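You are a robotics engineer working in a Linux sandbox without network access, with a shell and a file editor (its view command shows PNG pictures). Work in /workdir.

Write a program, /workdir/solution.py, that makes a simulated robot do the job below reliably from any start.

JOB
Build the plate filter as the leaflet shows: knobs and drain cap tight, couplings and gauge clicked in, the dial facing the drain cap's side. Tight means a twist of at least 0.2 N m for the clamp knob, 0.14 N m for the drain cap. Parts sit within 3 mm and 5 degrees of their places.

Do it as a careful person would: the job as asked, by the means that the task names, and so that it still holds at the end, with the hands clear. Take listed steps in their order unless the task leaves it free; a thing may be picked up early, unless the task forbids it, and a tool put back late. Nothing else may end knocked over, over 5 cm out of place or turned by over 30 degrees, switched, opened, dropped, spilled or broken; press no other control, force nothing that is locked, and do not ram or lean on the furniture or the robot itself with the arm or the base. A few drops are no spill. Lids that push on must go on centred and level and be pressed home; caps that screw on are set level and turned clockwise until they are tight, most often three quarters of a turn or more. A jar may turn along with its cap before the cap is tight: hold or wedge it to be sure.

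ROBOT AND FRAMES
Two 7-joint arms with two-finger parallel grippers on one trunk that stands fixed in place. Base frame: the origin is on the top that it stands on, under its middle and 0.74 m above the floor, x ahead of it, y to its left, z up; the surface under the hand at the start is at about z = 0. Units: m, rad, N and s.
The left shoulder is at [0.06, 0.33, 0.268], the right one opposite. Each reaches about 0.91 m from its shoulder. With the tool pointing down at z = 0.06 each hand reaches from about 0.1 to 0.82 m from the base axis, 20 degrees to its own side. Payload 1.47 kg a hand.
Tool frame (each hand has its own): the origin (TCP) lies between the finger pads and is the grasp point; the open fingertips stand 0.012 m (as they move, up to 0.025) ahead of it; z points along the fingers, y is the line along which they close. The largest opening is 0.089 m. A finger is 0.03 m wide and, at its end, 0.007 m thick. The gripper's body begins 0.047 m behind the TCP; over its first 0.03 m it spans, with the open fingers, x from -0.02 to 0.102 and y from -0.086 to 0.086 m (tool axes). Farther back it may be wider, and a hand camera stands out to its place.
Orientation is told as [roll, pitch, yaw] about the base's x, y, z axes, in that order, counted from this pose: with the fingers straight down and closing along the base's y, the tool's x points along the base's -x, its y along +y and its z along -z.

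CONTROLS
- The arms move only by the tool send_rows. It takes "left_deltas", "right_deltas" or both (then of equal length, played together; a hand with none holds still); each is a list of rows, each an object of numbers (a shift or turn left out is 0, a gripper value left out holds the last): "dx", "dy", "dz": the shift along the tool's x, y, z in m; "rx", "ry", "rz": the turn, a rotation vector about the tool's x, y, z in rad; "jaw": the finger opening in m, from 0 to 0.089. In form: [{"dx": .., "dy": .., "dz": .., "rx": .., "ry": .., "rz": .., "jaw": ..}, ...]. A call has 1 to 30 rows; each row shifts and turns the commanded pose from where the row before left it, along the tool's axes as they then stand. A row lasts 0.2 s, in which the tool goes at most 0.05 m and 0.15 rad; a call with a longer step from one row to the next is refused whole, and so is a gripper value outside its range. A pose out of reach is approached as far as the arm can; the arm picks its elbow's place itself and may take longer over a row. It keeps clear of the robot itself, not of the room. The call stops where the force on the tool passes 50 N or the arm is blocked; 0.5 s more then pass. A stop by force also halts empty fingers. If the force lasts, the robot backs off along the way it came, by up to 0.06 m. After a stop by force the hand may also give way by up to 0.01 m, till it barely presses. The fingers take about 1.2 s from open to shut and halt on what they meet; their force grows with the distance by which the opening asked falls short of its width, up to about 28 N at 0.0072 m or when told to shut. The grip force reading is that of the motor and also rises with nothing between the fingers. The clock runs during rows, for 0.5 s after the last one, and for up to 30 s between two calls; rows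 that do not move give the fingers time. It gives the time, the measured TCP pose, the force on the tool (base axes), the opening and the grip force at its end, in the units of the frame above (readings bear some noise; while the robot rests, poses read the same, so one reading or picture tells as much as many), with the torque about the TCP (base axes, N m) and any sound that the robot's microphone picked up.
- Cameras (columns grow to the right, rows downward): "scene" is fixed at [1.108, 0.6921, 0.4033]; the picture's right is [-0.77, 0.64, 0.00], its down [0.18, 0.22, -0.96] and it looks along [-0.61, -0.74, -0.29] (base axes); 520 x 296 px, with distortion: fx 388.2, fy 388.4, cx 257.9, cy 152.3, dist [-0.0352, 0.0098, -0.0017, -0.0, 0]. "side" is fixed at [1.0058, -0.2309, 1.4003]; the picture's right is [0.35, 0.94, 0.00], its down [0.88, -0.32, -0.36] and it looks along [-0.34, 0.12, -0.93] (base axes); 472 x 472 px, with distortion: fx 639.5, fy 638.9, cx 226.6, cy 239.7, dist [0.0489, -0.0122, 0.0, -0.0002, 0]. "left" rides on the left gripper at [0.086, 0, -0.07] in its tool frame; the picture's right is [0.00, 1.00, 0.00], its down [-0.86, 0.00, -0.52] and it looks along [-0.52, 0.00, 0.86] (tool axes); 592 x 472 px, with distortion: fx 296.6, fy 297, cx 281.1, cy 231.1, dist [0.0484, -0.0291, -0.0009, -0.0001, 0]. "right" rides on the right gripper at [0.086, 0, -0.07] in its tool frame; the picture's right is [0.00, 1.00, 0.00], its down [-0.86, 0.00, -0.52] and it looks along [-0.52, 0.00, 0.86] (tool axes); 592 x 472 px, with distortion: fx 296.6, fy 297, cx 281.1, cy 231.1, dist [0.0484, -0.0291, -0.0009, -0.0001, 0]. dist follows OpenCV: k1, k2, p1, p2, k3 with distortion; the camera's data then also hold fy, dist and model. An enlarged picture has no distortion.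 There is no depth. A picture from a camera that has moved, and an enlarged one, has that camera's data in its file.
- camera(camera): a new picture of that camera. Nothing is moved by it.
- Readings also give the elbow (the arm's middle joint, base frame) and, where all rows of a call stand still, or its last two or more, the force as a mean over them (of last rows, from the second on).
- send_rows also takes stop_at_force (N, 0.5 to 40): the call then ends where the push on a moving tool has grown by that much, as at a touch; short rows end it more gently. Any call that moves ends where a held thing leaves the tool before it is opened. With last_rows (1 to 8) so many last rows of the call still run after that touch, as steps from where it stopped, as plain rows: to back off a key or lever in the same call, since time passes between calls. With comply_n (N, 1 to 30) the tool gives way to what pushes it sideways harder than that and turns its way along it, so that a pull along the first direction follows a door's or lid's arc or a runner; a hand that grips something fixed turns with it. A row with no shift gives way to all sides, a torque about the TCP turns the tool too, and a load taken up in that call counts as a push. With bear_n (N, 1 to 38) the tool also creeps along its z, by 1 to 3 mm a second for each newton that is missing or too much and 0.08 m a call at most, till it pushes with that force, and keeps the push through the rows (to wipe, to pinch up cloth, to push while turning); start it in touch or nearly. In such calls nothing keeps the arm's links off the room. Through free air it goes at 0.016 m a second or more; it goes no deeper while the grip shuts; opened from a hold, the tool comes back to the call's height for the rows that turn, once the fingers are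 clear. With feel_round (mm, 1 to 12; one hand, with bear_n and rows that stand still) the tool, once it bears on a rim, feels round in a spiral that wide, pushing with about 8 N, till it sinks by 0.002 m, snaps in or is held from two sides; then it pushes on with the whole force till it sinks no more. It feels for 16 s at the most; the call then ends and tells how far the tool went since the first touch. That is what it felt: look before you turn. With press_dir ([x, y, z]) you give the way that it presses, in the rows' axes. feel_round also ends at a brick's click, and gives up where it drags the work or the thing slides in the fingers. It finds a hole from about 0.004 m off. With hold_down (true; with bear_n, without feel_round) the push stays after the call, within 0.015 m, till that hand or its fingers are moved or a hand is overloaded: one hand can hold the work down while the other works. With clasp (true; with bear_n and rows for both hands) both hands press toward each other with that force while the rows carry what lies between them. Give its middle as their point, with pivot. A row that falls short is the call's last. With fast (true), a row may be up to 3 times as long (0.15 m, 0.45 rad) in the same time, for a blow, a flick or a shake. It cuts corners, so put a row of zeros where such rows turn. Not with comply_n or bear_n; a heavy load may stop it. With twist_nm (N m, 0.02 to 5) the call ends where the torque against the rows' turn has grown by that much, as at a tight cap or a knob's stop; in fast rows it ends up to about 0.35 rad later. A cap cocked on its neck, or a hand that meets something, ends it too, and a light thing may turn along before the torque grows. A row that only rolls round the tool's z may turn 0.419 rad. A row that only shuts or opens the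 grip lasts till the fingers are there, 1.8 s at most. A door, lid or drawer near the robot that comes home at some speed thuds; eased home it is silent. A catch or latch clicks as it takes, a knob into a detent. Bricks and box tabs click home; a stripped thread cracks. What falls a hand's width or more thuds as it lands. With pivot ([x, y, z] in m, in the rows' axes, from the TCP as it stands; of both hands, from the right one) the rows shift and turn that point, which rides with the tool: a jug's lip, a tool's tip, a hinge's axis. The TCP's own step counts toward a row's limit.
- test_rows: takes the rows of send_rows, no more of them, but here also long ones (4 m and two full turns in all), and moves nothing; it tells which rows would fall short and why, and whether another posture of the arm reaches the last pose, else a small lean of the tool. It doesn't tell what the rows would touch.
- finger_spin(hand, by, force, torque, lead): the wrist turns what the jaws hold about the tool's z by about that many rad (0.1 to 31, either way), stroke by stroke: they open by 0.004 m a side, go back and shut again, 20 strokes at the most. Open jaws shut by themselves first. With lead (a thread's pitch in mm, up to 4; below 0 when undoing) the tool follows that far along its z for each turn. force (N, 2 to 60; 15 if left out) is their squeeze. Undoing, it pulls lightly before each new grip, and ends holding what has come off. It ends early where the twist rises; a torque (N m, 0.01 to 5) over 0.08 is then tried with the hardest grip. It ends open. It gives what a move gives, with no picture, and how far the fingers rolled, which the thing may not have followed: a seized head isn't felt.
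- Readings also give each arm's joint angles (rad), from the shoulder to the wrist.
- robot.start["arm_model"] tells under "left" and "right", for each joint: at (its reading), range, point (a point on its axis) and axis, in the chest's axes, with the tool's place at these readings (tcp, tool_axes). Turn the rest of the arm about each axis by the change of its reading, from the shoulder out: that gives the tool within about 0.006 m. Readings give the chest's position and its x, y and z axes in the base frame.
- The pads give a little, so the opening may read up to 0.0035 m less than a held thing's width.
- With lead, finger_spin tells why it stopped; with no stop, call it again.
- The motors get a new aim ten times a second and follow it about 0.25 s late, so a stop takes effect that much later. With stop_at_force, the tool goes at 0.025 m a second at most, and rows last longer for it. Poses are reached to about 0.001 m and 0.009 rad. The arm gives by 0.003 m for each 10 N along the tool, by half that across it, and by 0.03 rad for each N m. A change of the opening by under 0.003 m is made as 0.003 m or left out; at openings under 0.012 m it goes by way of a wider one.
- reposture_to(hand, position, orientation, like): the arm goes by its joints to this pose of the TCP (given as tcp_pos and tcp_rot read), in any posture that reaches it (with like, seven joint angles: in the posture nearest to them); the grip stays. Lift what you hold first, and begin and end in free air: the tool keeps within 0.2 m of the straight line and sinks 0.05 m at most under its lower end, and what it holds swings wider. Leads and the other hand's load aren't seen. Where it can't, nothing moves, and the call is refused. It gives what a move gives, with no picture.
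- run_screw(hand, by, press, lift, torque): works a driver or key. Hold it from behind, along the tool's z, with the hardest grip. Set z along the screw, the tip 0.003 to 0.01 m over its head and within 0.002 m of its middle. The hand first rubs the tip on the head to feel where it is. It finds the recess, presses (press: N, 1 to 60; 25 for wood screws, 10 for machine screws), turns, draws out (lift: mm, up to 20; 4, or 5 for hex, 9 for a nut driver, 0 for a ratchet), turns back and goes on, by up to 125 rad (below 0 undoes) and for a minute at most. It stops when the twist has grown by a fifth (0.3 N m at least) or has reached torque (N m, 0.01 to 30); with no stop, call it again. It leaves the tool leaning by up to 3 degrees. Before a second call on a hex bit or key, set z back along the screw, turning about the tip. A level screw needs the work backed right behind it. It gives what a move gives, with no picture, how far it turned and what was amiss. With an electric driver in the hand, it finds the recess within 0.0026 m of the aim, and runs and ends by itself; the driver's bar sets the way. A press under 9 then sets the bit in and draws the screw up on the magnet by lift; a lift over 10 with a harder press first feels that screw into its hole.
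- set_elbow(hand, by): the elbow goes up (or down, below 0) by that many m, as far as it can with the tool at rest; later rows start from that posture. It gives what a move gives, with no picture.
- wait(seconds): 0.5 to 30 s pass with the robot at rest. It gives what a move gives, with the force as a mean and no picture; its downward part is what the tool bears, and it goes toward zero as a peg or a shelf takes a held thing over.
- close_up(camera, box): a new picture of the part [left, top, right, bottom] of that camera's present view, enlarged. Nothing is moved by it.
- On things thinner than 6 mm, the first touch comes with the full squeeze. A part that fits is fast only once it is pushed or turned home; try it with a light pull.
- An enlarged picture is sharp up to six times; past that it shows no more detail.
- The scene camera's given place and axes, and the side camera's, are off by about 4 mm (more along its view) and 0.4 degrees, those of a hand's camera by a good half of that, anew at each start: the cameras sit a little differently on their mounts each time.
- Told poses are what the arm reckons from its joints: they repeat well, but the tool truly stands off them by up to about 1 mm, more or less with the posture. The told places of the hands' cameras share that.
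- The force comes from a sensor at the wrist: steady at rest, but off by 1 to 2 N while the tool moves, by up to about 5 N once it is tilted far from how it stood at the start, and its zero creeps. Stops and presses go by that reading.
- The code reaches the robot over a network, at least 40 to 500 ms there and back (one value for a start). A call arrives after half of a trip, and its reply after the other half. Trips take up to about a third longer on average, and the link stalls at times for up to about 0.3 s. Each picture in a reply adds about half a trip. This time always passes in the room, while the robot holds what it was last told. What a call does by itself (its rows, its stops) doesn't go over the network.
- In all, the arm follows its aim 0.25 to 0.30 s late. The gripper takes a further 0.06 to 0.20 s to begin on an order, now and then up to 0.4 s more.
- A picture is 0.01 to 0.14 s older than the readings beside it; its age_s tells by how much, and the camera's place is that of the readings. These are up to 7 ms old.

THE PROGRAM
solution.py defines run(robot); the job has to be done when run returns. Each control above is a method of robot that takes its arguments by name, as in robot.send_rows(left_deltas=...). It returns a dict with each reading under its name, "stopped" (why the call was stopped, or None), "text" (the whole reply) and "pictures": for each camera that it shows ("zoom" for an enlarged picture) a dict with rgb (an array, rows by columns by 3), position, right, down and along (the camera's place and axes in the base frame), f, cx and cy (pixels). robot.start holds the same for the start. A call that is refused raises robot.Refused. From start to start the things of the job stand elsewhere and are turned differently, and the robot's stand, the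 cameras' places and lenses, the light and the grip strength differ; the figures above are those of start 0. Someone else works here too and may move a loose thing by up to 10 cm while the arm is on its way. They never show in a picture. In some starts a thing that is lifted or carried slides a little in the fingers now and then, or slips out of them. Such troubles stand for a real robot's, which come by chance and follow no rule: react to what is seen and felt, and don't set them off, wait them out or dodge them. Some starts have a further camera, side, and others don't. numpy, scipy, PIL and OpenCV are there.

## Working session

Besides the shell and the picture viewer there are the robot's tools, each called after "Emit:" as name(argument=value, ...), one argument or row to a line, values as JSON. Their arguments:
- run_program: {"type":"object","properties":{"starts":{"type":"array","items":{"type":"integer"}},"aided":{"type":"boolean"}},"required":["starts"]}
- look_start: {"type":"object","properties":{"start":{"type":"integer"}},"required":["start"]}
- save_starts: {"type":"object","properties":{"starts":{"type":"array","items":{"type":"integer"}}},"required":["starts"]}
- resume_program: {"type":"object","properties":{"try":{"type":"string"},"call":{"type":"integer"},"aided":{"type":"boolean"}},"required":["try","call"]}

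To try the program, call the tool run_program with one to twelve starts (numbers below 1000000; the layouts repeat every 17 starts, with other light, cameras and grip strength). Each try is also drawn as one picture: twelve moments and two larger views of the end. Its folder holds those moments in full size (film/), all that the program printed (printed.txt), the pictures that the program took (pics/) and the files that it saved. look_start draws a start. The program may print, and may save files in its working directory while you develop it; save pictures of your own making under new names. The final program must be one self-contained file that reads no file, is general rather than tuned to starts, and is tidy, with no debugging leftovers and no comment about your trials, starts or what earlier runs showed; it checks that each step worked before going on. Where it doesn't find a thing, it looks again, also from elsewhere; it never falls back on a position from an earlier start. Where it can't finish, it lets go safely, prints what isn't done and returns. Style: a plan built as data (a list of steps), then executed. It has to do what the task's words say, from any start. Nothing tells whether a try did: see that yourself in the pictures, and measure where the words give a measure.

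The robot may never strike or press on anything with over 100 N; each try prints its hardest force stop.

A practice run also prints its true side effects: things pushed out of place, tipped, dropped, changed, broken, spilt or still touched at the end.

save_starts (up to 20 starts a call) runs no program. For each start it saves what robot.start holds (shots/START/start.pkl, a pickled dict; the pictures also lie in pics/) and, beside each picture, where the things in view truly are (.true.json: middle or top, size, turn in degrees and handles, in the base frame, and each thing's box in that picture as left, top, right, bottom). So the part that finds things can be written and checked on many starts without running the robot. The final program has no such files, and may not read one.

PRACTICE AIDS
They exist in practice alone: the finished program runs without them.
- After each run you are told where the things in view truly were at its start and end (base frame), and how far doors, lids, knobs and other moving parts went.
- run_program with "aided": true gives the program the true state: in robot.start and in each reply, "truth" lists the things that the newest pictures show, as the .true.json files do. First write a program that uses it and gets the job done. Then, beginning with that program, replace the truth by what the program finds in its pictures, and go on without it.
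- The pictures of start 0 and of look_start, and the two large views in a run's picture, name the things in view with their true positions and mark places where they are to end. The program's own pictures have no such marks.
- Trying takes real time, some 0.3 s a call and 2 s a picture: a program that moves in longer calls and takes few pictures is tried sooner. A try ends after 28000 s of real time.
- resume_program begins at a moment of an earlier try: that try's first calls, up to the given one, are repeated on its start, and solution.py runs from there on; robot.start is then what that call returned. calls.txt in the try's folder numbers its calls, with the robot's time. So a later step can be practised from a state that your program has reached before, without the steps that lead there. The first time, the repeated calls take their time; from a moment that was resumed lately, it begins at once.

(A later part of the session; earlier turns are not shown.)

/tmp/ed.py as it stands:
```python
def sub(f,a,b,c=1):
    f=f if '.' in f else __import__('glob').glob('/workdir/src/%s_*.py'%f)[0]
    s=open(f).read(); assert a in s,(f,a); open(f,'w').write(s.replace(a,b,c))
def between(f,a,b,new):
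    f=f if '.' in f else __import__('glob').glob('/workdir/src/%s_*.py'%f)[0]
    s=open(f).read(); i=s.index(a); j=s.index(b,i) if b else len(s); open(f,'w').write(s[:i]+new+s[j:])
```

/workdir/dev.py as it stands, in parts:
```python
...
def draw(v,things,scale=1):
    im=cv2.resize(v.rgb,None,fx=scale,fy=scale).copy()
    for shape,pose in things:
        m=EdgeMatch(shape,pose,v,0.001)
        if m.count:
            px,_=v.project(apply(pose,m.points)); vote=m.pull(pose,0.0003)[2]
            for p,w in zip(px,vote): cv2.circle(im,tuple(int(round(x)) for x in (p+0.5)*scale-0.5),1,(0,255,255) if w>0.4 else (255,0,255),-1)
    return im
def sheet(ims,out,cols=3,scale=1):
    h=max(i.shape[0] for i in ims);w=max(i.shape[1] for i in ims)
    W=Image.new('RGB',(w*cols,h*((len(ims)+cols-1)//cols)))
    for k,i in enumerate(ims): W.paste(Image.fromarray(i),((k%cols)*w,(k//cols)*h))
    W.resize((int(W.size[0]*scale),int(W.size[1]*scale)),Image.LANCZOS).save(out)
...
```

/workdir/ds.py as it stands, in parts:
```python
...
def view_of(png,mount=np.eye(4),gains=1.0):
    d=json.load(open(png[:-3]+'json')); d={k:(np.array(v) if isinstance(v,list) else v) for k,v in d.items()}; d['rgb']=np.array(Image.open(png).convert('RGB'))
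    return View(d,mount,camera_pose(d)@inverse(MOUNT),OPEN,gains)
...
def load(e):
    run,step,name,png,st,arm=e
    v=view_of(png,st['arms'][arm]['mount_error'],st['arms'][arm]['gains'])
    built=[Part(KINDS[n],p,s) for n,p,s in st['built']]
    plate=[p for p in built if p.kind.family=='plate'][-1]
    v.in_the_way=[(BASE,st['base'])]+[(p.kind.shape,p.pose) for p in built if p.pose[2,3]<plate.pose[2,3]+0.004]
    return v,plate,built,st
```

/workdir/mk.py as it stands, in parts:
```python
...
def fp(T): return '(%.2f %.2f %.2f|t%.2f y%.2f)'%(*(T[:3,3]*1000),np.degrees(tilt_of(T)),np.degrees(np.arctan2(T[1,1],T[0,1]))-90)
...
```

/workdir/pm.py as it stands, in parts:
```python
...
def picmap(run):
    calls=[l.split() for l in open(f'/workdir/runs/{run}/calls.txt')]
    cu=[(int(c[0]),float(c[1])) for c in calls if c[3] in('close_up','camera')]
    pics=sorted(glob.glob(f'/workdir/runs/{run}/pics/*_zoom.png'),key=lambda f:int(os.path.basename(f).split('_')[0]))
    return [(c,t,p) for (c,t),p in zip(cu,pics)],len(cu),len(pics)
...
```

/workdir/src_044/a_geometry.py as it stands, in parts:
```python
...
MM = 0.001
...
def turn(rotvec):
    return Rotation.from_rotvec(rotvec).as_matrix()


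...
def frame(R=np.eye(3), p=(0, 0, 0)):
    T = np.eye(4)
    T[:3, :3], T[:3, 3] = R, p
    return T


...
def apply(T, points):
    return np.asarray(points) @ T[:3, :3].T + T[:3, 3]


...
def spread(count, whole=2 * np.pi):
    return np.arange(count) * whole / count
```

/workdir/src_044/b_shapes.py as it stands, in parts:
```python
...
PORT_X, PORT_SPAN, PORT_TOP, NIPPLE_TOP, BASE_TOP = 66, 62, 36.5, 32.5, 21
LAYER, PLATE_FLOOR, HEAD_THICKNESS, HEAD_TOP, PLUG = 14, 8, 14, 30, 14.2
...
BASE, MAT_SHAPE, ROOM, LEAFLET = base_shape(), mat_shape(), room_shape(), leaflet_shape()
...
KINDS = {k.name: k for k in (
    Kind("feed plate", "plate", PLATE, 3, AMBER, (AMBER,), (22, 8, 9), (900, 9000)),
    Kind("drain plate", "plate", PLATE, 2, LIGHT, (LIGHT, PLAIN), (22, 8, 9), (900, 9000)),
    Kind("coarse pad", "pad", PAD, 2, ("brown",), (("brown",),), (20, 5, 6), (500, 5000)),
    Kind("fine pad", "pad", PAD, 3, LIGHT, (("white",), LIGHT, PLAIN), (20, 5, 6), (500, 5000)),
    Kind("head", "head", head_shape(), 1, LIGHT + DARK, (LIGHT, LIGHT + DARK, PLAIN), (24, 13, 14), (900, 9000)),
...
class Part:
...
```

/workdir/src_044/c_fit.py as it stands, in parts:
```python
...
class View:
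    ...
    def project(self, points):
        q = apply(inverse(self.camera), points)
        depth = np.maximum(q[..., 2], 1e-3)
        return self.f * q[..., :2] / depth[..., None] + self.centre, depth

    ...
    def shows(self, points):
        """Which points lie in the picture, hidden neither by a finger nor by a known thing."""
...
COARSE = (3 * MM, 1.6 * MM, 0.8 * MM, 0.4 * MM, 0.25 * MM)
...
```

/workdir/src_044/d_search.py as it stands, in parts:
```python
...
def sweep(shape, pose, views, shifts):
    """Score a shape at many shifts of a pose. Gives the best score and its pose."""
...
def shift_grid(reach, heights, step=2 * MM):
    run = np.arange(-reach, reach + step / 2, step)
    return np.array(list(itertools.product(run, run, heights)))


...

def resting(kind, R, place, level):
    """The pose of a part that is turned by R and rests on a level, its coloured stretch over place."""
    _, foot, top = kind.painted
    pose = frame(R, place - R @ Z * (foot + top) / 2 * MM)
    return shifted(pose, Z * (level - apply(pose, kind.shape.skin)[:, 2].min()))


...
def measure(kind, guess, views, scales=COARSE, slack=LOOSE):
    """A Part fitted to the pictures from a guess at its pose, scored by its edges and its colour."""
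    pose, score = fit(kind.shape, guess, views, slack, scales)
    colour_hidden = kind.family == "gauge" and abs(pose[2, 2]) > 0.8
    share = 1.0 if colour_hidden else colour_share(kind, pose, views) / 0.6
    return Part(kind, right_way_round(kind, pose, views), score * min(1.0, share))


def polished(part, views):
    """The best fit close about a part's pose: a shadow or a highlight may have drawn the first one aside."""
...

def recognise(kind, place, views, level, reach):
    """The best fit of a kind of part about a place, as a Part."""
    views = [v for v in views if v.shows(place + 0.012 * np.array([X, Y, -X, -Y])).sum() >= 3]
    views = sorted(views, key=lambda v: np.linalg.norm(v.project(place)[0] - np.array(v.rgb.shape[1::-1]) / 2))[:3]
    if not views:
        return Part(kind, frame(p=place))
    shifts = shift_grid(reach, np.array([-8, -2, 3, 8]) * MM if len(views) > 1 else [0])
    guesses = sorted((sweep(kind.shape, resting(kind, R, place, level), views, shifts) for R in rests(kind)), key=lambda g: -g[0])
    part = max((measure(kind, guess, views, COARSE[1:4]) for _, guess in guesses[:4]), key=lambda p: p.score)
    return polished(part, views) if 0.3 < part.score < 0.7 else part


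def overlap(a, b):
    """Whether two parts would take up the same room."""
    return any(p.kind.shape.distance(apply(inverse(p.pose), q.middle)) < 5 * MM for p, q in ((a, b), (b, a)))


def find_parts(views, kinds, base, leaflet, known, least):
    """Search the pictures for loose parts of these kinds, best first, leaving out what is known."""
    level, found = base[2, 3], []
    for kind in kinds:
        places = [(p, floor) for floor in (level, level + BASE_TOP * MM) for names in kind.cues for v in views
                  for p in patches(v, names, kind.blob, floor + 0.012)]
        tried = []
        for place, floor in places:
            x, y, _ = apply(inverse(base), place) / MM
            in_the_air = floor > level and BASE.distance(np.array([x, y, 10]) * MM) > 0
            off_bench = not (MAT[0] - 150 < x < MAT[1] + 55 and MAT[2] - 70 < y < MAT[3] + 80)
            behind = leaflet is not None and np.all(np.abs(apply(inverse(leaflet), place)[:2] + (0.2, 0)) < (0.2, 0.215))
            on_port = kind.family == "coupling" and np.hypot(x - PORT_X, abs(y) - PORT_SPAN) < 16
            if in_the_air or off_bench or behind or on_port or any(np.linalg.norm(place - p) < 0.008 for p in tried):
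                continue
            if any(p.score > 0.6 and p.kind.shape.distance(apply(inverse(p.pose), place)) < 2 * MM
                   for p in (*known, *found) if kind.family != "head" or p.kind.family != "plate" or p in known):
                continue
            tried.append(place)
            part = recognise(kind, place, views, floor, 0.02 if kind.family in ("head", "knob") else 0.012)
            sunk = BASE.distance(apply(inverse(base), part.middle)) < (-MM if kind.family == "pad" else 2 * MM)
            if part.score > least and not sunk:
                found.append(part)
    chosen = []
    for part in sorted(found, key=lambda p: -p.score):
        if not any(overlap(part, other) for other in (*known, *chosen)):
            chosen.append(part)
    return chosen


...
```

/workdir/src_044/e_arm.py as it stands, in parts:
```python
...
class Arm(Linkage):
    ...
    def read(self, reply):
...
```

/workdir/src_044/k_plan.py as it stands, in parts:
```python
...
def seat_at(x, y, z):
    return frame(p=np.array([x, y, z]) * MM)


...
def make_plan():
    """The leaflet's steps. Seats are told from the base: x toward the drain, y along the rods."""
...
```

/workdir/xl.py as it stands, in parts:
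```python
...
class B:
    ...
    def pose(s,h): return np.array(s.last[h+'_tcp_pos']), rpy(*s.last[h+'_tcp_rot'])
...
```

```bash
cd /workdir; python - <<'E'
import glob,re
for f in sorted(glob.glob('runs/03[67]*/dbg.txt')):
    L=open(f).read().split('\n')
    for i,l in enumerate(L):
        if 'feel_round' in l:
            z=lambda l:float(re.search(r'[lr]\(\S+ \S+ (\S+)\|',l)[1])
            nxt=next((x for x in L[i:i+12] if 'sight' in x),'')
            m=re.search(r'sight (\D+) ([\d.]+) \(\S+ \S+ (\S+)\|t(\S+)',nxt)
            print(f[5:16],'dz%.1f'%(z(l)-z(L[i-1])),'dt',int(l.split()[1])-int(L[i-1].split()[1]),l[l.find('['+"'"):][:150] if "['" in l else l[l.find('["'):][:150],m and m.groups())
E
```

```text
036_start0/ dz-5.3 dt 12 ['the right tool went since the first touch: [0.0006, 0.0013, -0.0049]', 'stopped in row 1 (right hand): it sank and bears again, or is held from two  ('red coupling', '0.72', '35.6', '2.7')
036_start0/ dz-7.1 dt 9 ['the right tool went since the first touch: [-0.0001, 0.0007, -0.005]', 'stopped in row 1 (right hand): it sank and bears again, or is held from two  ('blue coupling', '0.77', '34.9', '2.0')
036_start10 dz-6.6 dt 3 ['the left tool went since the first touch: [-0.0017, -0.0001, -0.0066]', 'stopped in row 1 (left hand): it sank and bears again, or is held from two  ('drain cap', '0.78', '32.0', '0.5')
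036_start10 dz-7.1 dt 17 ['the right tool went since the first touch: [-0.0016, -0.0043, -0.0064]'] ('red coupling', '0.44', '34.5', '3.8')
036_start10 dz-7.5 dt 14 ['the right tool went since the first touch: [0.0012, 0.0023, -0.0064]', 'stopped in row 1 (right hand): it sank and bears again, or is held from two  ('blue coupling', '0.74', '34.6', '3.8')
036_start11 dz-7.4 dt 16 ['the right tool went since the first touch: [-0.0004, 0.0004, -0.0053]', 'stopped in row 1 (right hand): it sank and bears again, or is held from two ('red coupling', '0.64', '35.2', '0.4')
036_start11 dz-7.6 dt 8 ['the left tool went since the first touch: [-0.0005, 0.0013, -0.0055]', 'stopped in row 1 (left hand): it sank and bears again, or is held from two s ('blue coupling', '0.76', '35.7', '3.9')
036_start13 dz-1.9 dt 10 ['the right tool went since the first touch: [-0.0015, -0.0008, -0.0019]', 'stopped in row 1 (right hand): it sank and bears again, or is held from tw None
036_start13 dz-5.5 dt 3 ['the left tool went since the first touch: [-0.0008, 0.0002, -0.0056]', 'stopped in row 1 (left hand): it sank and bears again, or is held from two s ('drain cap', '0.76', '32.9', '0.5')
036_start13 dz-5.4 dt 8 ['the right tool went since the first touch: [0.0006, -0.0008, -0.0041]', 'stopped in row 1 (right hand): it sank and bears again, or is held from two ('red coupling', '0.68', '34.4', '1.2')
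036_start13 dz-6.5 dt 11 ['the right tool went since the first touch: [0.0001, -0.0002, -0.0046]', 'stopped in row 1 (right hand): it sank and bears again, or is held from two ('blue coupling', '0.73', '35.6', '1.1')
036_start14 dz-5.8 dt 11 ['the left tool went since the first touch: [0.0001, 0.0009, -0.0046]', 'stopped in row 1 (left hand): it sank and bears again, or is held from two si ('red coupling', '0.77', '35.4', '2.4')
036_start14 dz-5.8 dt 11 ['the left tool went since the first touch: [0.0001, 0.0012, -0.0052]', 'stopped in row 1 (left hand): it sank and bears again, or is held from two si ('blue coupling', '0.74', '35.7', '1.5')
036_start14 dz-11.4 dt 18 ['the right tool went since the first touch: [0.0026, 0.0015, -0.0007]'] ('gauge', '0.56', '124.8', '3.6')
036_start15 dz-5.7 dt 8 ['the left tool went since the first touch: [0.0005, 0.0, -0.0049]', 'stopped in row 1 (left hand): it sank and bears again, or is held from two sides ('red coupling', '0.74', '36.3', '1.8')
036_start15 dz-7.0 dt 11 ['the left tool went since the first touch: [-0.0009, 0.0016, -0.0058]', 'stopped in row 1 (left hand): it sank and bears again, or is held from two s ('blue coupling', '0.76', '35.9', '3.7')
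036_start16 dz-6.4 dt 15 ['the right tool went since the first touch: [0.0011, 0.0019, -0.0058]', 'stopped in row 1 (right hand): it sank and bears again, or is held from two  ('red coupling', '0.68', '35.2', '2.7')
036_start16 dz-5.1 dt 9 ['the left tool went since the first touch: [0.0001, 0.0006, -0.0042]', 'stopped in row 1 (left hand): it sank and bears again, or is held from two si ('blue coupling', '0.75', '35.1', '0.3')
036_start4/ dz-7.8 dt 12 ['the right tool went since the first touch: [-0.0004, 0.0006, -0.0054]', 'stopped in row 1 (right hand): it sank and bears again, or is held from two ('red coupling', '0.66', '34.7', '3.3')
036_start4/ dz-8.1 dt 15 ['the left tool went since the first touch: [0.0023, -0.0004, -0.0069]', 'stopped in row 1 (left hand): it sank and bears again, or is held from two s ('blue coupling', '0.72', '33.8', '2.9')
036_start5/ dz-7.0 dt 17 ['the right tool went since the first touch: [-0.0003, -0.0016, -0.0051]'] ('red coupling', '0.73', '36.7', '4.8')
036_start5/ dz-6.1 dt 7 ['the left tool went since the first touch: [0.0001, 0.0012, -0.0046]', 'stopped in row 1 (left hand): it sank and bears again, or is held from two si ('blue coupling', '0.75', '35.7', '3.4')
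036_start7/ dz-5.1 dt 8 ['the right tool went since the first touch: [0.0003, -0.0002, -0.0042]', 'stopped in row 1 (right hand): it sank and bears again, or is held from two ('red coupling', '0.71', '34.2', '1.1')
036_start7/ dz-6.1 dt 8 ['the right tool went since the first touch: [-0.0005, 0.0006, -0.0052]', 'stopped in row 1 (right hand): it sank and bears again, or is held from two ('blue coupling', '0.76', '34.3', '1.5')
036_start8/ dz-6.6 dt 14 ['the left tool went since the first touch: [0.0023, -0.0002, -0.006]', 'stopped in row 1 (left hand): it sank and bears again, or is held from two si ('red coupling', '0.73', '34.6', '4.0')
036_start8/ dz-5.9 dt 12 ['the left tool went since the first touch: [0.0004, 0.0005, -0.0047]', 'stopped in row 1 (left hand): it sank and bears again, or is held from two si ('blue coupling', '0.76', '36.5', '2.6')
037_start18 dz-5.4 dt 17 ['the left tool went since the first touch: [0.0003, 0.0001, -0.0005]'] ('drain cap', '0.77', '32.7', '0.5')
037_start18 dz-5.4 dt 9 ['the right tool went since the first touch: [-0.0002, -0.0008, -0.0045]', 'stopped in row 1 (right hand): it sank and bears again, or is held from tw ('red coupling', '0.72', '35.9', '1.5')
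037_start18 dz-6.2 dt 9 ['the right tool went since the first touch: [0.0011, 0.0015, -0.005]', 'stopped in row 1 (right hand): it sank and bears again, or is held from two s ('blue coupling', '0.75', '35.3', '1.7')
037_start19 dz-5.4 dt 2 ['the left tool went since the first touch: [-0.0007, -0.0001, -0.0054]', 'stops so far: 1, the hardest at 50 N', 'stopped in row 1 (left hand): it sa ('drain cap', '0.75', '34.1', '0.2')
037_start19 dz-6.2 dt 14 ['the right tool went since the first touch: [0.0009, 0.0016, -0.0049]', 'stops so far: 1, the hardest at 50 N', 'stopped in row 1 (right hand): it sa ('red coupling', '0.73', '35.8', '3.5')
037_start19 dz-6.4 dt 11 ['the left tool went since the first touch: [0.0006, -0.0009, -0.0049]', 'stops so far: 1, the hardest at 50 N', 'stopped in row 1 (left hand): it san ('blue coupling', '0.74', '36.4', '2.9')
037_start20 dz-7.4 dt 11 ['the right tool went since the first touch: [-0.0012, -0.0025, -0.0057]', 'stopped in row 1 (right hand): it sank and bears again, or is held from tw ('red coupling', '0.70', '36.6', '3.9')
037_start20 dz-8.5 dt 17 ['the left tool went since the first touch: [-0.0024, -0.0002, -0.0067]', 'stops so far: 1, the hardest at 50 N', 'stopped in row 1 (left hand): it sa ('blue coupling', '0.69', '35.1', '1.3')
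037_start23 dz-7.5 dt 11 ['the left tool went since the first touch: [-0.0005, 0.0, -0.0058]', 'stopped in row 1 (left hand): it sank and bears again, or is held from two side ('red coupling', '0.78', '34.9', '0.8')
037_start23 dz-6.8 dt 15 ['the left tool went since the first touch: [0.0006, -0.0006, -0.006]', 'stopped in row 1 (left hand): it sank and bears again, or is held from two si ('blue coupling', '0.75', '35.8', '1.7')
037_start23 dz-10.3 dt 18 ['the right tool went since the first touch: [-0.001, -0.001, -0.0018]'] ('gauge', '0.71', '124.1', '0.2')
037_start24 dz-0.7 dt 9 ['the right tool went since the first touch: [0.001, 0.001, 0.0002]', 'stopped in row 1 (right hand): it sank and bears again, or is held from two sid None
037_start24 dz-6.3 dt 13 ['the right tool went since the first touch: [0.001, 0.0005, -0.005]', 'stopped in row 1 (right hand): it sank and bears again, or is held from two si ('red coupling', '0.67', '34.2', '2.4')
037_start24 dz-4.1 dt 5 ['the right tool went since the first touch: [-0.0005, -0.0001, -0.0039]', 'stopped in row 1 (right hand): it sank and bears again, or is held from tw ('blue coupling', '0.74', '35.7', '2.0')
037_start26 dz-5.7 dt 4 ['the left tool went since the first touch: [-0.0009, 0.0005, -0.006]', 'stopped in row 1 (left hand): it sank and bears again, or is held from two si ('drain cap', '0.77', '32.1', '0.3')
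037_start26 dz-7.3 dt 13 ['the left tool went since the first touch: [-0.0004, 0.0008, -0.0054]', 'stopped in row 1 (left hand): it sank and bears again, or is held from two s ('red coupling', '0.77', '35.8', '1.5')
037_start27 dz-3.0 dt 17 ['the left tool went since the first touch: [-0.0002, -0.001, -0.0028]'] None
037_start27 dz-6.2 dt 13 ['the right tool went since the first touch: [-0.001, -0.0008, -0.005]', 'stopped in row 1 (right hand): it sank and bears again, or is held from two  ('red coupling', '0.73', '36.4', '4.0')
037_start27 dz-6.1 dt 11 ['the right tool went since the first touch: [-0.0002, 0.0007, -0.0052]', 'stops so far: 1, the hardest at 50 N', 'stopped in row 1 (right hand): it s ('blue coupling', '0.74', '34.5', '1.3')
037_start28 dz-8.4 dt 11 ['the right tool went since the first touch: [0.0005, 0.0002, -0.0056]', 'stopped in row 1 (right hand): it sank and bears again, or is held from two  ('red coupling', '0.67', '34.2', '1.1')
037_start28 dz-8.6 dt 14 ['the left tool went since the first touch: [0.0012, 0.002, -0.0072]', 'stopped in row 1 (left hand): it sank and bears again, or is held from two sid ('blue coupling', '0.49', '33.7', '2.1')
037_start29 dz-6.3 dt 11 ['the right tool went since the first touch: [0.0002, -0.0011, -0.0049]', 'stopped in row 1 (right hand): it sank and bears again, or is held from two ('red coupling', '0.71', '35.8', '3.4')
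037_start29 dz-6.9 dt 11 ['the left tool went since the first touch: [-0.0002, -0.0004, -0.0048]', 'stopped in row 1 (left hand): it sank and bears again, or is held from two  ('blue coupling', '0.76', '36.1', '1.5')
037_start30 dz-6.5 dt 17 ['the left tool went since the first touch: [-0.0001, 0.0, -0.0013]'] ('drain cap', '0.78', '31.7', '0.5')
037_start30 dz-3.9 dt 12 ['the right tool went since the first touch: [-0.002, 0.0088, -0.0029]'] ('red coupling', '0.25', '37.2', '1.0')
037_start31 dz-5.9 dt 3 ['the left tool went since the first touch: [-0.0008, 0.0001, -0.0058]', 'stopped in row 1 (left hand): it sank and bears again, or is held from two s ('drain cap', '0.78', '32.9', '0.5')
037_start31 dz-6.2 dt 11 ['the right tool went since the first touch: [0.0, 0.0018, -0.0051]', 'stopped in row 1 (right hand): it sank and bears again, or is held from two sid ('red coupling', '0.68', '34.8', '2.3')
037_start31 dz-6.8 dt 14 ['the left tool went since the first touch: [0.0002, 0.0002, -0.0053]', 'stopped in row 1 (left hand): it sank and bears again, or is held from two si ('blue coupling', '0.74', '36.0', '1.8')
037_start33 dz-4.9 dt 9 ['the right tool went since the first touch: [-0.0006, -0.0019, -0.0044]', 'stopped in row 1 (right hand): it sank and bears again, or is held from tw ('red coupling', '0.70', '36.4', '3.4')
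037_start33 dz-5.0 dt 6 ['the left tool went since the first touch: [0.0, 0.0007, -0.0033]', 'stopped in row 1 (left hand): it sank and bears again, or is held from two sides ('blue coupling', '0.74', '34.9', '2.0')
```

```bash
cd /workdir; grep -l "Slipped" runs/*/dbg.txt | wc -l; for f in $(grep -l "Slipped" runs/*/dbg.txt); do echo $f; grep -B3 -A9 "TROUBLE Slipped" $f | grep -E "send|TROUBLE|stock|polished" | cut -c1-190 | head -24; done 2>/dev/null | head -120; cat runs/*/printed.txt | grep -c slipped;  grep -H slipped runs/*/printed.txt
```

```text
13
runs/032_start7/dbg.txt
 250   340  485 send9 {'stop_at_force': 4.5} r(634.0 -414.2 38.1|y1.556 l0.002,0.004) r-1.33 q3 0.7 e0.45 F[ 0.1 -0.4 -0.4] T0.0 w70.7 
 251   342  489 send1  r(634.6 -414.8 38.0|y1.556 l0.002,0.005) r-1.33 q3 0.7 e0.45 F[ 0.4 -0.7 -0.1] T0.0 w55.9 
 254   347  496 TROUBLE Slipped('the drain plate slipped out of the fingers')
 268   360  513 stock cpu2.4 MISSING [] fine pad 0.83 (646.1 69.1 14.9|t1.4 y0.4); fine pad 0.79 (645.9 149.2 15.8|t2.3 y2.4); gauge 0.59 (446.9 250.2 17.1|t89.7 y-262.1); red coupling 0.59 
 268   360  514 TROUBLE Trouble('there is no clear way to take the drain plate to its place')
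 270   365  517 TROUBLE Trouble('there is no clear way to take the drain plate to its place')
runs/034_start10/dbg.txt
 239   374  464 send9 {'stop_at_force': 4.5} r(535.1 -416.5 38.7|y1.576 l-0.003,-0.001) r-1.88 q3 -0.3 e0.52 F[ 0.3  0.  -0.7] T0.02 w70.8 
 240   376  467 send1  r(535.1 -416.5 39.0|y1.576 l-0.003,-0.003) r-1.88 q3 -0.3 e0.52 F[ 0.4 -0.1 -0.6] T0.02 w56.0 
 243   380  473 TROUBLE Slipped('the feed plate slipped out of the fingers')
 264   405  496 stock cpu1.4 MISSING [] fine pad 0.91 (565.3 150.5 16.8|t1.8 y0.8); fine pad 0.80 (645.3 150.4 16.8|t2.3 y1.0); gauge 0.73 (424.3 241.1 17.4|t89.5 y-208.4); fine pad 0.71 (64
 270   414  504 polished feed plate 0.68 (533.0 -406.9 15.7|t0.9 y-0.8) cpu0.2
 272   420  507 send9 {'stop_at_force': 4.5} r(532.9 -407.2 39.2|y1.552 l-0.000,-0.004) r-1.88 q3 -0.4 e0.52 F[ 0.1 -0.1 -0.9] T0.02 w70.8 
 273   421  509 send1  r(533.0 -407.2 39.3|y1.552 l-0.000,-0.004) r-1.88 q3 -0.4 e0.52 F[ 0.4  0.1 -0.7] T0.02 w56.0 
 336   518  624 send9 {'stop_at_force': 4.5} r(634.7 -415.3 38.7|y1.575 l-0.002,0.003) r-1.79 q3 -0.1 e0.48 F[-0.4 -0.3 -1. ] T0.03 w70.8 
 337   520  628 send1  r(634.8 -415.3 39.1|y1.575 l-0.002,0.002) r-1.79 q3 -0.1 e0.48 F[-0.5 -0.4 -0.9] T0.02 w56.0 
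 338   522  632 TROUBLE Slipped('the drain plate slipped out of the fingers')
 360   549  661 stock cpu1.0 MISSING [] fine pad 0.80 (645.3 150.4 16.8|t2.3 y1.0); gauge 0.73 (424.3 241.1 17.4|t89.5 y-208.4); fine pad 0.71 (646.5 70.6 14.1|t1.9 y0.1); feed plate 0.69 (4
 366   558  668 polished drain plate 0.70 (635.1 -415.5 16.4|t0.1 y-0.0) cpu0.2
 368   564  672 send9 {'stop_at_force': 4.5} r(634.7 -416.3 39.3|y1.568 l-0.003,0.000) r-1.69 q3 0.0 e0.48 F[-0.5  0.1 -0.9] T0.02 w70.5 
 369   566  675 send1  r(634.7 -416.2 39.5|y1.568 l-0.003,0.000) r-1.69 q3 0.0 e0.48 F[-0.6  0.3 -1. ] T0.01 w56.0 
 397   610  725 send9 {'stop_at_force': 4.5} l(644.4 150.6 40.5|y-1.313 l-0.001,-0.004) r1.23 q3 -0.4 e0.45 F[-0.2 -0.5  0.2] T-0.01 w60.9 
 398   612  728 send1  l(644.4 150.5 40.8|y-1.313 l-0.001,-0.004) r1.23 q3 -0.4 e0.45 F[-0.4 -0.5  0.6] T-0.01 w45.5 
 405   626  744 TROUBLE Slipped('the fine pad slipped out of the fingers')
 415   638  756 stock cpu0.0 MISSING [] gauge 0.73 (424.3 241.1 17.4|t89.5 y-208.4); fine pad 0.71 (646.5 70.6 14.1|t1.9 y0.1); feed plate 0.69 (434.2 -415.6 14.8|t2.9 y-0.3); head 0.66 (434
 425   655  773 polished feed plate 0.65 (434.5 -415.6 15.4|t0.6 y0.2) cpu0.2
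 428   662  778 send9 {'stop_at_force': 4.5} r(434.0 -415.7 37.9|y1.578 l0.002,-0.002) r-1.81 q3 -0.0 e0.55 F[-0.2 -0.2 -0.9] T0.01 w62.9 
 429   664  782 send1  r(434.0 -415.7 38.1|y1.578 l0.002,-0.002) r-1.81 q3 -0.0 e0.55 F[-0.4 -0.2 -0.7] T0.01 w56.0 
 432   668  789 TROUBLE Slipped('the feed plate slipped out of the fingers')
 453   693  817 stock cpu1.1 MISSING [] gauge 0.73 (424.3 241.1 17.4|t89.5 y-208.4); fine pad 0.71 (646.5 70.6 14.1|t1.9 y0.1); head 0.66 (434.6 -241.7 14.5|t8.7 y26.7); knob 0.65 (315.1 165
 460   707  830 polished feed plate 0.75 (470.5 -389.6 13.3|t9.3 y-187.5) cpu0.2
runs/034_start13/dbg.txt
 931  1375 1928 send9 {'stop_at_force': 4.5} l(436.6 263.7 36.9|y-0.494 l0.004,0.003) r0.41 q3 -0.5 e0.55 F[-0.1  0.2  0.3] T0.0 w55.3 ['hardest press of base, trunk or arm so far: 54 N', 's
 932  1377 1932 send1  l(436.5 263.6 37.0|y-0.496 l0.004,0.003) r0.41 q3 -0.5 e0.55 F[-0.1  0.3  0.5] T0.0 w39.5 ['hardest press of base, trunk or arm so far: 54 N', 'stops so far: 1']
 933  1378 1934 TROUBLE Slipped('the gauge slipped out of the fingers')
 962  1411 1964 stock cpu1.1 MISSING [] gauge 0.63 (385.2 257.2 17.9|t90.1 y3.1)
 968  1420 1974 polished gauge 0.69 (385.2 257.5 17.5|t90.8 y3.2) cpu0.2
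 970  1426 1980 send9 {'stop_at_force': 4.5} l(422.4 259.9 30.7|y-1.515 l0.011,0.013) r1.38 q3 -0.5 e0.55 F[0.  0.1 0.4] T0.0 w88.7 ['hardest press of base, trunk or arm so far: 54 N', 'stop
runs/034_start3/dbg.txt
 342   488  632 send9 {'stop_at_force': 4.5} l(646.0 249.4 39.6|y-0.000 l-0.002,0.003) r0.02 q3 -0.3 e0.47 F[ 0.2 -0.2  0.4] T0.01 w60.8 
 343   490  636 send1  l(646.4 249.2 40.3|y-0.000 l-0.002,0.001) r0.02 q3 -0.3 e0.47 F[-1.   0.9  2.9] T0.0 w45.9 
 346   494  641 TROUBLE Slipped('the fine pad slipped out of the fingers')
 367   517  665 stock cpu1.1 MISSING [] fine pad 0.80 (647.5 169.3 14.0|t1.4 y3.2); gauge 0.74 (321.3 308.9 7.1|t89.5 y-67.0); feed plate 0.73 (432.8 -315.8 14.2|t2.3 y0.0); head 0.69 (423.4
 373   526  673 polished fine pad 0.86 (646.6 169.3 15.6|t0.2 y5.4) cpu0.1
 375   531  676 send9 {'stop_at_force': 4.5} l(646.3 168.9 40.4|y-1.308 l-0.003,-0.001) r1.06 q3 -0.0 e0.46 F[ 0.4 -0.1  0.8] T0.02 w60.8 
 376   532  678 send1  l(646.5 168.9 40.8|y-1.308 l-0.003,-0.001) r1.06 q3 -0.0 e0.46 F[0.4 0.  1.2] T0.01 w45.6 
runs/034_start5/dbg.txt
 255   318  456 send9 {'stop_at_force': 4.5} l(564.6 150.0 42.4|y-1.309 l-0.004,0.008) r0.91 q3 0.1 e0.50 F[ 0.3 -0.2  0.3] T-0.02 w60.5 
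 256   319  458 send1  l(564.2 149.6 42.3|y-1.309 l0.006,0.006) r0.90 q3 0.1 e0.50 F[ 0.  -0.1  0.1] T-0.02 w45.6 
 259   322  461 TROUBLE Slipped('the fine pad slipped out of the fingers')
 287   356  489 stock cpu0.6 MISSING [] feed plate 0.76 (434.3 -415.6 13.7|t2.8 y0.0); drain plate 0.75 (635.8 -414.8 14.0|t2.0 y0.4); fine pad 0.74 (646.2 149.5 17.1|t2.9 y2.2); fine pad 0.
 293   362  494 polished fine pad 0.74 (562.7 150.2 16.3|t0.7 y-3.9) cpu0.1
 296   367  497 send9 {'stop_at_force': 4.5} l(561.8 150.1 41.7|y-1.308 l0.005,0.000) r0.81 q3 0.3 e0.50 F[ 0.2 -0.2 -0.2] T-0.02 w60.8 
runs/034_start6/dbg.txt
 271   333  479 send9 {'stop_at_force': 4.5} l(565.2 152.3 40.9|y0.261 l0.003,-0.001) r-0.36 q3 -0.5 e0.50 F[-0.4  0.1  0. ] T0.0 w60.5 
 272   334  481 send1  l(565.3 152.3 41.1|y0.261 l0.003,-0.001) r-0.36 q3 -0.5 e0.50 F[-0.2  0.2  0.3] T0.0 w45.3 
 275   339  487 TROUBLE Slipped('the fine pad slipped out of the fingers')
 301   371  515 stock cpu1.0 MISSING [] fine pad 0.75 (644.1 149.7 17.3|t1.6 y0.5); feed plate 0.70 (434.1 -414.4 14.6|t3.1 y-0.3); fine pad 0.67 (644.6 69.9 17.3|t1.3 y-3.9); head 0.63 (421
 310   385  526 polished fine pad 0.79 (644.5 149.2 16.9|t2.8 y0.7) cpu0.1
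 313   390  530 send9 {'stop_at_force': 4.5} l(643.9 147.9 41.3|y-0.848 l0.030,-0.042) r0.37 q3 0.2 e0.46 F[-0.2 -0.4  0. ] T0.0 w60.8 
 314   392  535 send1  l(643.7 148.1 41.2|y-0.848 l0.030,-0.042) r0.37 q3 0.2 e0.46 F[-0.3 -0.3  0.1] T0.0 w45.9 
runs/036_start13/dbg.txt
 203   258  419 send9 {'stop_at_force': 4.5} l(642.6 229.3 40.2|y-1.309 l0.001,0.002) r1.28 q3 -0.3 g22 F[ 0.   0.  -0.1] T0.0 w60.8 
 204   260  421 send1  l(642.7 229.2 40.6|y-1.311 l0.001,0.002) r1.28 q3 -0.3 g22 F[-0.1 -0.1  0.5] T0.0 w45.6 
 207   263  427 TROUBLE Slipped('the coarse pad slipped out of the fingers')
 234   295  469 stock cpu0.4 MISSING [] fine pad 0.91 (563.7 149.6 16.1|t2.3 y0.4); fine pad 0.79 (643.8 149.4 15.7|t2.1 y3.0); fine pad 0.78 (643.8 69.4 15.8|t1.4 y-1.2); feed plate 0.72 (5
 240   300  476 polished coarse pad 0.83 (611.2 222.7 12.7|t11.0 y1.5) cpu0.1
 242   305  480 send9 {'stop_at_force': 4.5} l(606.7 222.1 38.0|y-1.050 l0.054,-0.185) r0.82 q3 -0.2 g31 F[-0.3 -0.5 -0.2] T0.01 w60.8 
 243   306  482 send1  l(606.6 222.1 38.1|y-1.050 l0.054,-0.185) r0.82 q3 -0.2 g31 F[-0.7 -0.4  0.1] T0.01 w45.6 
 371   467  710 send9 {'stop_at_force': 4.5} l(642.7 149.8 41.0|y-1.309 l0.004,0.001) r1.17 q3 -0.3 g25 F[-0.1 -0.2  0.3] T0.01 w60.4 
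 372   468  712 send1  l(642.7 149.8 41.2|y-1.309 l0.004,0.001) r1.17 q3 -0.3 g25 F[-0.1 -0.3  0.1] T0.01 w45.6 
 375   471  717 TROUBLE Slipped('the fine pad slipped out of the fingers')
 402   508  755 stock cpu0.8 MISSING [] fine pad 0.78 (643.8 69.4 15.8|t1.4 y-1.2); feed plate 0.67 (432.5 -415.0 14.4|t3.5 y-0.2); gauge 0.64 (382.9 263.6 18.2|t89.5 y-1.0); drain cap 0.60 
 408   514  762 polished fine pad 0.55 (602.5 142.7 8.6|t0.1 y-5.7) cpu0.1
 414   522  768 send9 {'stop_at_force': 4.5} l(601.7 142.9 32.8|y0.002 l-0.000,0.002) r-0.17 q3 -0.3 g33 F[ 0.1 -0.5  0. ] T0.01 w60.8 
runs/036_start5/dbg.txt
 867  1232 1865 send9 {'stop_at_force': 4.5} l(497.3 98.3 39.7|y-2.825 l0.177,-0.506) r1.24 q3 -0.4 g165 F[-0.6  0.4  1. ] T-0.07 w34.7 
 868  1234 1868 send1  l(497.4 98.3 39.8|y-2.825 l0.177,-0.506) r1.24 q3 -0.4 g165 F[-0.5  0.5  1.2] T-0.07 w20.0 
 871  1236 1871 TROUBLE Slipped('the blue coupling slipped out of the fingers')
 900  1271 1897 stock cpu0.9 MISSING [] gauge 0.49 (369.1 144.3 16.7|t95.3 y-264.1); blue coupling 0.47 (520.1 105.5 16.6|t87.8 y-161.2)
 907  1280 1904 polished blue coupling 0.67 (520.0 105.2 18.6|t90.9 y-160.8) cpu0.2
 909  1284 1906 send9 {'stop_at_force': 4.5} l(487.3 94.4 38.5|y-2.810 l0.181,-0.505) r1.13 q3 -0.1 g154 F[-1.   0.3  0.7] T-0.07 w34.7 
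 910  1286 1909 send1  l(487.3 94.4 38.3|y-2.811 l0.189,-0.507) r1.13 q3 -0.1 g154 F[-0.6  0.4  1. ] T-0.07 w19.5 
runs/037_start33/dbg.txt
 619   701  819 send9 {'stop_at_force': 4.5} l(391.0 -180.5 33.8|y-1.637 l0.007,-0.146) r0.39 q3 0.1 g99 F[0.3 0.5 1.6] T-0.02 w70.7 
 620   703  823 send1  l(390.6 -180.0 34.0|y-1.635 l0.008,-0.149) r0.39 q3 0.1 g100 F[-0.3  1.4  2.6] T-0.01 w55.9 
 623   706  827 TROUBLE Slipped('the head slipped out of the fingers')
 651   734  853 stock cpu1.9 MISSING ['gauge'] drain cap 0.67 (554.0 372.4 10.6|t8.9 y11.0); knob 0.63 (461.3 145.1 8.3|t0.6 y13.2); knob 0.57 (374.3 123.1 8.7|t0.3 y9.3); red coupling 0.51 
 662   750  865 polished head 0.64 (404.2 -181.0 11.0|t9.9 y-1.5) cpu0.1
 667   756  870 send9 {'stop_at_force': 4.5} l(400.3 -180.7 34.1|y-1.593 l0.008,-0.173) r0.27 q3 0.2 g96 F[0.6 0.7 1.4] T-0.03 w70.3 
 668   758  874 send1  l(400.7 -181.0 35.4|y-1.593 l0.008,-0.175) r0.27 q3 0.2 g96 F[1.  1.4 3.7] T-0.04 w55.9 
runs/040_start102/dbg.txt
 971  1352 2103 send9 {'stop_at_force': 4.5} r(639.2 -81.7 39.7|y-0.613 l0.146,0.235) r0.87 q3 0.1 g20 F[-1.   1.4  0.8] T0.01 w34.8 
 972  1354 2109 send1  r(639.3 -81.7 39.9|y-0.613 l0.146,0.235) r0.87 q3 0.1 g20 F[-0.7  1.5  0.6] T0.02 w20.0 
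 975  1358 2114 TROUBLE Slipped('the blue coupling slipped out of the fingers')
1002  1386 2147 stock cpu1.0 MISSING [] gauge 0.75 (414.0 323.8 17.9|t89.5 y-145.2); blue coupling 0.53 (619.1 -66.6 17.9|t88.8 y-35.4)
1010  1397 2160 polished blue coupling 0.62 (619.5 -66.6 19.3|t91.1 y-36.1) cpu0.2
1014  1406 2168 send9 {'stop_at_force': 4.5} r(646.2 -85.5 39.8|y-0.635 l0.157,0.239) r0.84 q3 -0.0 g18 F[-0.5  1.1  0.4] T0.01 w34.8 
1015  1408 2172 send1  r(646.2 -85.5 39.8|y-0.635 l0.157,0.239) r0.84 q3 -0.0 g18 F[-0.5  1.2  0.6] T0.0 w20.0 
runs/040_start110/dbg.txt
 552   690 1009 send9 {'stop_at_force': 4.5} l(410.8 -189.8 41.1|y-2.521 l-0.239,-0.005) r1.45 q3 0.4 g51 F[-0.7 -0.2  0.2] T0.02 w70.8 
 553   692 1014 send1  l(410.8 -189.8 41.2|y-2.521 l-0.239,-0.005) r1.45 q3 0.4 g51 F[-0.4 -0.7  0.1] T0.02 w56.1 
 556   695 1018 TROUBLE Slipped('the head slipped out of the fingers')
 586   728 1051 stock cpu2.0 MISSING [] gauge 0.73 (411.3 339.7 17.2|t89.4 y-59.1); drain cap 0.62 (622.7 388.5 10.2|t1.0 y2.2); knob 0.61 (663.1 99.7 10.5|t0.2 y28.1); knob 0.57 (405.9 67.2
 594   737 1059 polished head 0.77 (423.5 -202.7 14.1|t12.8 y-250.2) cpu0.2
 596   742 1063 send9 {'stop_at_force': 4.5} r(423.8 -208.2 37.4|y0.352 l0.222,-0.006) r-0.52 q3 0.2 g46 F[0.2 0.2 0.4] T0.01 w70.8 
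 597   744 1067 send1  r(423.9 -207.8 37.7|y0.352 l0.222,-0.006) r-0.52 q3 0.2 g46 F[0.5 0.6 0.5] T0.02 w56.1 
runs/040_start112/dbg.txt
 234   276  437 send9 {'stop_at_force': 4.5} l(645.6 229.4 39.5|y-1.315 l-0.002,0.001) r1.08 q3 0.1 g156 F[ 0.1 -0.1  0.2] T0.0 w60.4 
 235   278  439 send1  l(645.7 229.4 39.6|y-1.315 l-0.002,0.001) r1.08 q3 0.1 g156 F[ 0.1 -0.1  0.4] T-0.01 w45.5 
 238   283  446 TROUBLE Slipped('the coarse pad slipped out of the fingers')
 266   314  477 stock cpu0.0 MISSING [] fine pad 0.86 (565.7 149.4 15.9|t1.9 y2.2); feed plate 0.84 (535.3 -416.1 14.3|t0.8 y-0.0); fine pad 0.80 (645.8 149.3 15.9|t2.4 y2.2); fine pad 0.77 
 275   322  486 polished coarse pad 0.85 (494.8 -90.6 62.2|t7.2 y-2.1) cpu0.1
 281   330  492 send9 {'stop_at_force': 4.5} r(497.2 -87.9 85.1|y1.206 l-0.111,0.063) r-0.56 q3 0.2 g56 F[0.5 0.2 0.1] T0.0 w60.7 
 282   331  496 send1  r(499.1 -88.6 87.2|y1.198 l-0.108,0.057) r-0.55 q3 0.2 g56 F[ 2.6 -1.4  2.6] T-0.04 w45.5 
runs/040_start114/dbg.txt
 139   184  302 send9 {'stop_at_force': 4.5} r(535.9 -215.1 38.3|y1.571 l0.002,0.002) r-1.45 q3 -0.3 g115 F[-0.1  0.   0.1] T0.01 w70.9 
 140   186  306 send1  r(535.9 -215.1 38.2|y1.571 l0.002,0.002) r-1.45 q3 -0.3 g115 F[0.  0.  0.1] T0.01 w56.2 
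 143   189  311 TROUBLE Slipped('the feed plate slipped out of the fingers')
24
runs/032_start7/printed.txt:layer 4: drain plate on the rods: the drain plate slipped out of the fingers
runs/034_start10/printed.txt:layer 3: feed plate on the rods: the feed plate slipped out of the fingers
runs/034_start10/printed.txt:layer 4: drain plate on the rods: the drain plate slipped out of the fingers
runs/034_start10/printed.txt:layer 4: fine pad in its plate: the fine pad slipped out of the fingers
runs/034_start10/printed.txt:layer 5: feed plate on the rods: the feed plate slipped out of the fingers
runs/034_start13/printed.txt:gauge in the head: the gauge slipped out of the fingers
runs/034_start3/printed.txt:layer 4: fine pad in its plate: the fine pad slipped out of the fingers
runs/034_start5/printed.txt:layer 3: fine pad in its plate: the fine pad slipped out of the fingers
runs/034_start6/printed.txt:layer 3: fine pad in its plate: the fine pad slipped out of the fingers
runs/036_start13/printed.txt:layer 2: coarse pad in its plate: the coarse pad slipped out of the fingers
runs/036_start13/printed.txt:layer 4: fine pad in its plate: the fine pad slipped out of the fingers
runs/036_start5/printed.txt:blue coupling in its port: the blue coupling slipped out of the fingers
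runs/037_start33/printed.txt:head on the stack: the head slipped out of the fingers
runs/040_start102/printed.txt:blue coupling in its port: the blue coupling slipped out of the fingers
runs/040_start110/printed.txt:head on the stack: the head slipped out of the fingers
runs/040_start112/printed.txt:layer 2: coarse pad in its plate: the coarse pad slipped out of the fingers
runs/040_start114/printed.txt:layer 1: feed plate on the rods: the feed plate slipped out of the fingers
runs/040_start114/printed.txt:layer 1: feed plate on the rods: the feed plate slipped out of the fingers
runs/040_start114/printed.txt:layer 5: feed plate on the rods: the feed plate slipped out of the fingers
runs/041_start1004/printed.txt:layer 4: drain plate on the rods: the drain plate slipped out of the fingers
runs/041_start1004/printed.txt:layer 4: fine pad in its plate: the fine pad slipped out of the fingers
runs/044_start1017/printed.txt:layer 5: fine pad in its plate: the fine pad slipped out of the fingers
runs/044_start1019/printed.txt:head on the stack: the head slipped out of the fingers
runs/044_start1021/printed.txt:gauge in the head: the gauge slipped out of the fingers
```

```bash
cd /workdir; cat cov.py; sed -n 40,85p src/a_geometry.py; python - <<'E'
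from ed import *
sub('d','''def resting(kind, R, place, level):''','''def tumbles(kind):
    """The ways that a kind of part can lie when something props it up, as after a fall."""
    steepest, spins = {"plate": (0.6, spread(16, np.pi)), "head": (0.6, spread(16, np.pi)), "pad": (1.2, [0]), "cap": (1.6, [0]),
                       "knob": (3.0, spread(2, np.pi / 3)), "coupling": (2.3, [0]), "gauge": (1.9, spread(6, np.pi))}[kind.family]
    return [turn(Z * yaw) @ turn(Y * tilt) @ turn(Z * spin)
            for tilt in np.arange(0, steepest, np.pi / 12) for yaw in spread(1 + int(23.5 * np.sin(tilt))) for spin in spins]


def resting(kind, R, place, level):''')
between('d','def recognise(','def overlap(','''def recognise(kind, place, views, level, reach, ways=rests):
    """The best fit of a kind of part about a place, lying in one of these ways, as a Part."""
    views = [v for v in views if v.shows(place + 0.012 * np.array([X, Y, -X, -Y])).sum() >= 3]
    views = sorted(views, key=lambda v: np.linalg.norm(v.project(place)[0] - np.array(v.rgb.shape[1::-1]) / 2))[:3]
    if not views:
        return Part(kind, frame(p=place))
    shifts = shift_grid(reach, np.array([-8, -2, 3, 8]) * MM if len(views) > 1 else [0])
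    guesses = sorted((sweep(kind.shape, resting(kind, R, place, level), views, shifts) for R in ways(kind)), key=lambda g: -g[0])
    best = guesses[:4 + len(guesses) // 40]
    part = max((measure(kind, guess, views, COARSE[1:4]) for _, guess in best), key=lambda p: p.score)
    return polished(part, views) if 0.3 < part.score < 0.7 else part


''')
sub('d','def find_parts(views, kinds, base, leaflet, known, least):','def find_parts(views, kinds, base, leaflet, known, least, ways=rests):')
sub('d','0.02 if kind.family in ("head", "knob") else 0.012)','0.02 if kind.family in ("head", "knob") else 0.012, ways)')
E
cat > t14.py <<'E'
__name__='x'
exec(open('/workdir/mk.py').read())
print({k.name:len(tumbles(k)) for k in KINDS.values()})
base,leaflet,arms,parts=pickle.load(open('s1023.pkl','rb'))
R='/workdir/runs/044_start1023/pics/%d_zoom.png'
V=[view_of(R%n,arms[0]['mount_error'],arms[0]['gains']) for n in(1094,1099,1104)]
for v in V: v.in_the_way=[(BASE,base)]
kind=KINDS['blue coupling']; seat=base@seat_at(PORT_X,PORT_SPAN,PORT_TOP-PLUG)
for dz in(0,5):
    t=time.time(); p=recognise(kind,apply(seat,kind.shape.middle),V[1:],seat[2,3]+dz*MM,0.012,tumbles); print('%.2f'%p.score,fp(p.pose),time.time()-t)
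base,leaflet,arms,parts=pickle.load(open('s1021.pkl','rb'))
m=picmap('044_start1021')[0]
def vs(a,b): 
    V=[view_of(p,arms[0]['mount_error'],arms[0]['gains']) for c,t,p in m if a<=c<=b]
    return V
def built_of(base):
    return [Part(KINDS[s.part],base@s.seat,0.8) for s in make_plan()[1:] if s.action in(fit_part,start_knob) and s.part!='gauge']
built=built_of(base)
for a,b in((1200,1216),(1217,1232)):
    V=vs(a,b)
    for v in V: v.in_the_way=[(BASE,base)]+[(p.kind.shape,p.pose) for p in built]
    for ways in(rests,tumbles):
        t=time.time(); F=find_parts(V,[KINDS['gauge']],base,leaflet,built,0.2,ways); print(a,len(V),ways.__name__,[('%.2f'%p.score,fp(p.pose),p.pose[:3,0].round(2)) for p in F],time.time()-t)
    if a==1200: sheet([draw(v,[(F[0].kind.shape,F[0].pose)]) for v in V],'v/b.png',3,0.8)
E
python t14.py
```

```text
exec(open('/workdir/off.py').read())
import sys,time
from multiprocessing import Pool
def job(a):
    state,n,name,seed,where=a
    b=bench_at(state,n); rng=np.random.default_rng(seed); kind=KINDS[name]
    b.loose=[p for p in b.loose if p.kind is not kind]
    cl=b.clutter()
    for _ in range(3000):
        R=turn(Z*rng.uniform(0,7))@rests(kind)[rng.integers(len(rests(kind)))]
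        if where=='base': spot=apply(b.base,np.array([rng.uniform(-37,85),rng.uniform(-83,83),BASE_TOP])*MM)
        else:
            spot=apply(b.base,np.array([rng.uniform(-75,125),rng.uniform(-120,120),0])*MM)
        pose=lying_at(kind,R,spot)
        d=cl.distance(apply(pose,kind.shape.skin))
        if d.min()>0 and cl.distance(spot[None]+Z*0.001)[0]>0.0005: break
    else: return None
    part=Part(kind,pose,0.7); b.loose.append(part); t=time.process_time()
    r=best_route(b,[part],b.base@[s for s in make_plan() if s.part==name][0].seat.reshape(-1,4,4)[0],b.arms)
    return name,where,fp(inverse(b.base)@pose),r and (r.final,round(r.pick.grip.width*1000,1),round(r.cost,1)),round(time.process_time()-t,1)
if __name__=='__main__':
    jobs=[(f'037_start{s}/step{k}.pkl',s,name,seed+100*s,where) for name,k in eval(sys.argv[1]) for where in('base','mat') for s in(26,19) for seed in range(int(sys.argv[2]))]
    with Pool(2) as p: out=[r for r in p.map(job,jobs,1) if r]
    import collections
    for key in dict.fromkeys(r[:2] for r in out):
        rs=[r for r in out if r[:2]==key]; print(key,'ok',sum(bool(r[3]) for r in rs),'/',len(rs),'cpu max',max(r[4] for r in rs),collections.Counter(r[3][1] for r in rs if r[3]))
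        print('   none:',[r[2] for r in rs if not r[3]][:8])
def raised(T, by):
    return shifted(T, Z * by)


def spun(T, angle):
    """A pose turned about its own z."""
    return T @ frame(turn(Z * angle))


def inverse(T):
    return frame(T[:3, :3].T, -T[:3, :3].T @ T[:3, 3])


def apply(T, points):
    return np.asarray(points) @ T[:3, :3].T + T[:3, 3]


def heading(angle):
    return np.array([np.cos(angle), np.sin(angle), 0.0])


def wrapped(angle):
    return (angle + np.pi) % (2 * np.pi) - np.pi


def angle_between(a, b):
    return float(np.arccos(np.clip(unit(a) @ unit(b), -1, 1)))


def swing(a, b):
    """The shortest rotation that takes direction a to direction b."""
    return turn(unit(np.cross(a, b)) * angle_between(a, b))


def axes_from(z, y):
    """Right-handed axes with this z, and a y as near as can be to the one given."""
    x = unit(np.cross(y, z))
    return np.column_stack([x, np.cross(unit(z), x), unit(z)])


def flat_distance(a, b):
    return float(np.hypot(a[0] - b[0], a[1] - b[1]))


def spread(count, whole=2 * np.pi):
    return np.arange(count) * whole / count
{'feed plate': 320, 'drain plate': 320, 'coarse pad': 58, 'fine pad': 58, 'head': 320, 'knob': 370, 'drain cap': 105, 'red coupling': 149, 'blue coupling': 149, 'gauge': 768}
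0.76 (566.65 81.57 41.82|t14.89 y-154.82) 1.0815627574920654
0.76 (566.65 81.57 41.82|t14.89 y-154.82) 0.92828369140625
1200 6 rests [('0.27', '(411.88 357.68 12.98|t83.27 y28.45)', array([ 0.16, -0.05, -0.99]))] 0.7252802848815918
1200 6 tumbles [('0.63', '(408.96 360.37 12.72|t73.14 y-71.99)', array([ 0.28, -0.96, -0.01]))] 6.638608932495117
1217 6 rests [('0.25', '(409.07 361.05 15.04|t86.02 y14.35)', array([ 0.04,  0.13, -0.99]))] 0.320281982421875
1217 6 tumbles [('0.65', '(407.59 360.38 9.60|t74.30 y-254.44)', array([-0.27,  0.96, -0.  ]))] 1.617250680923462
```

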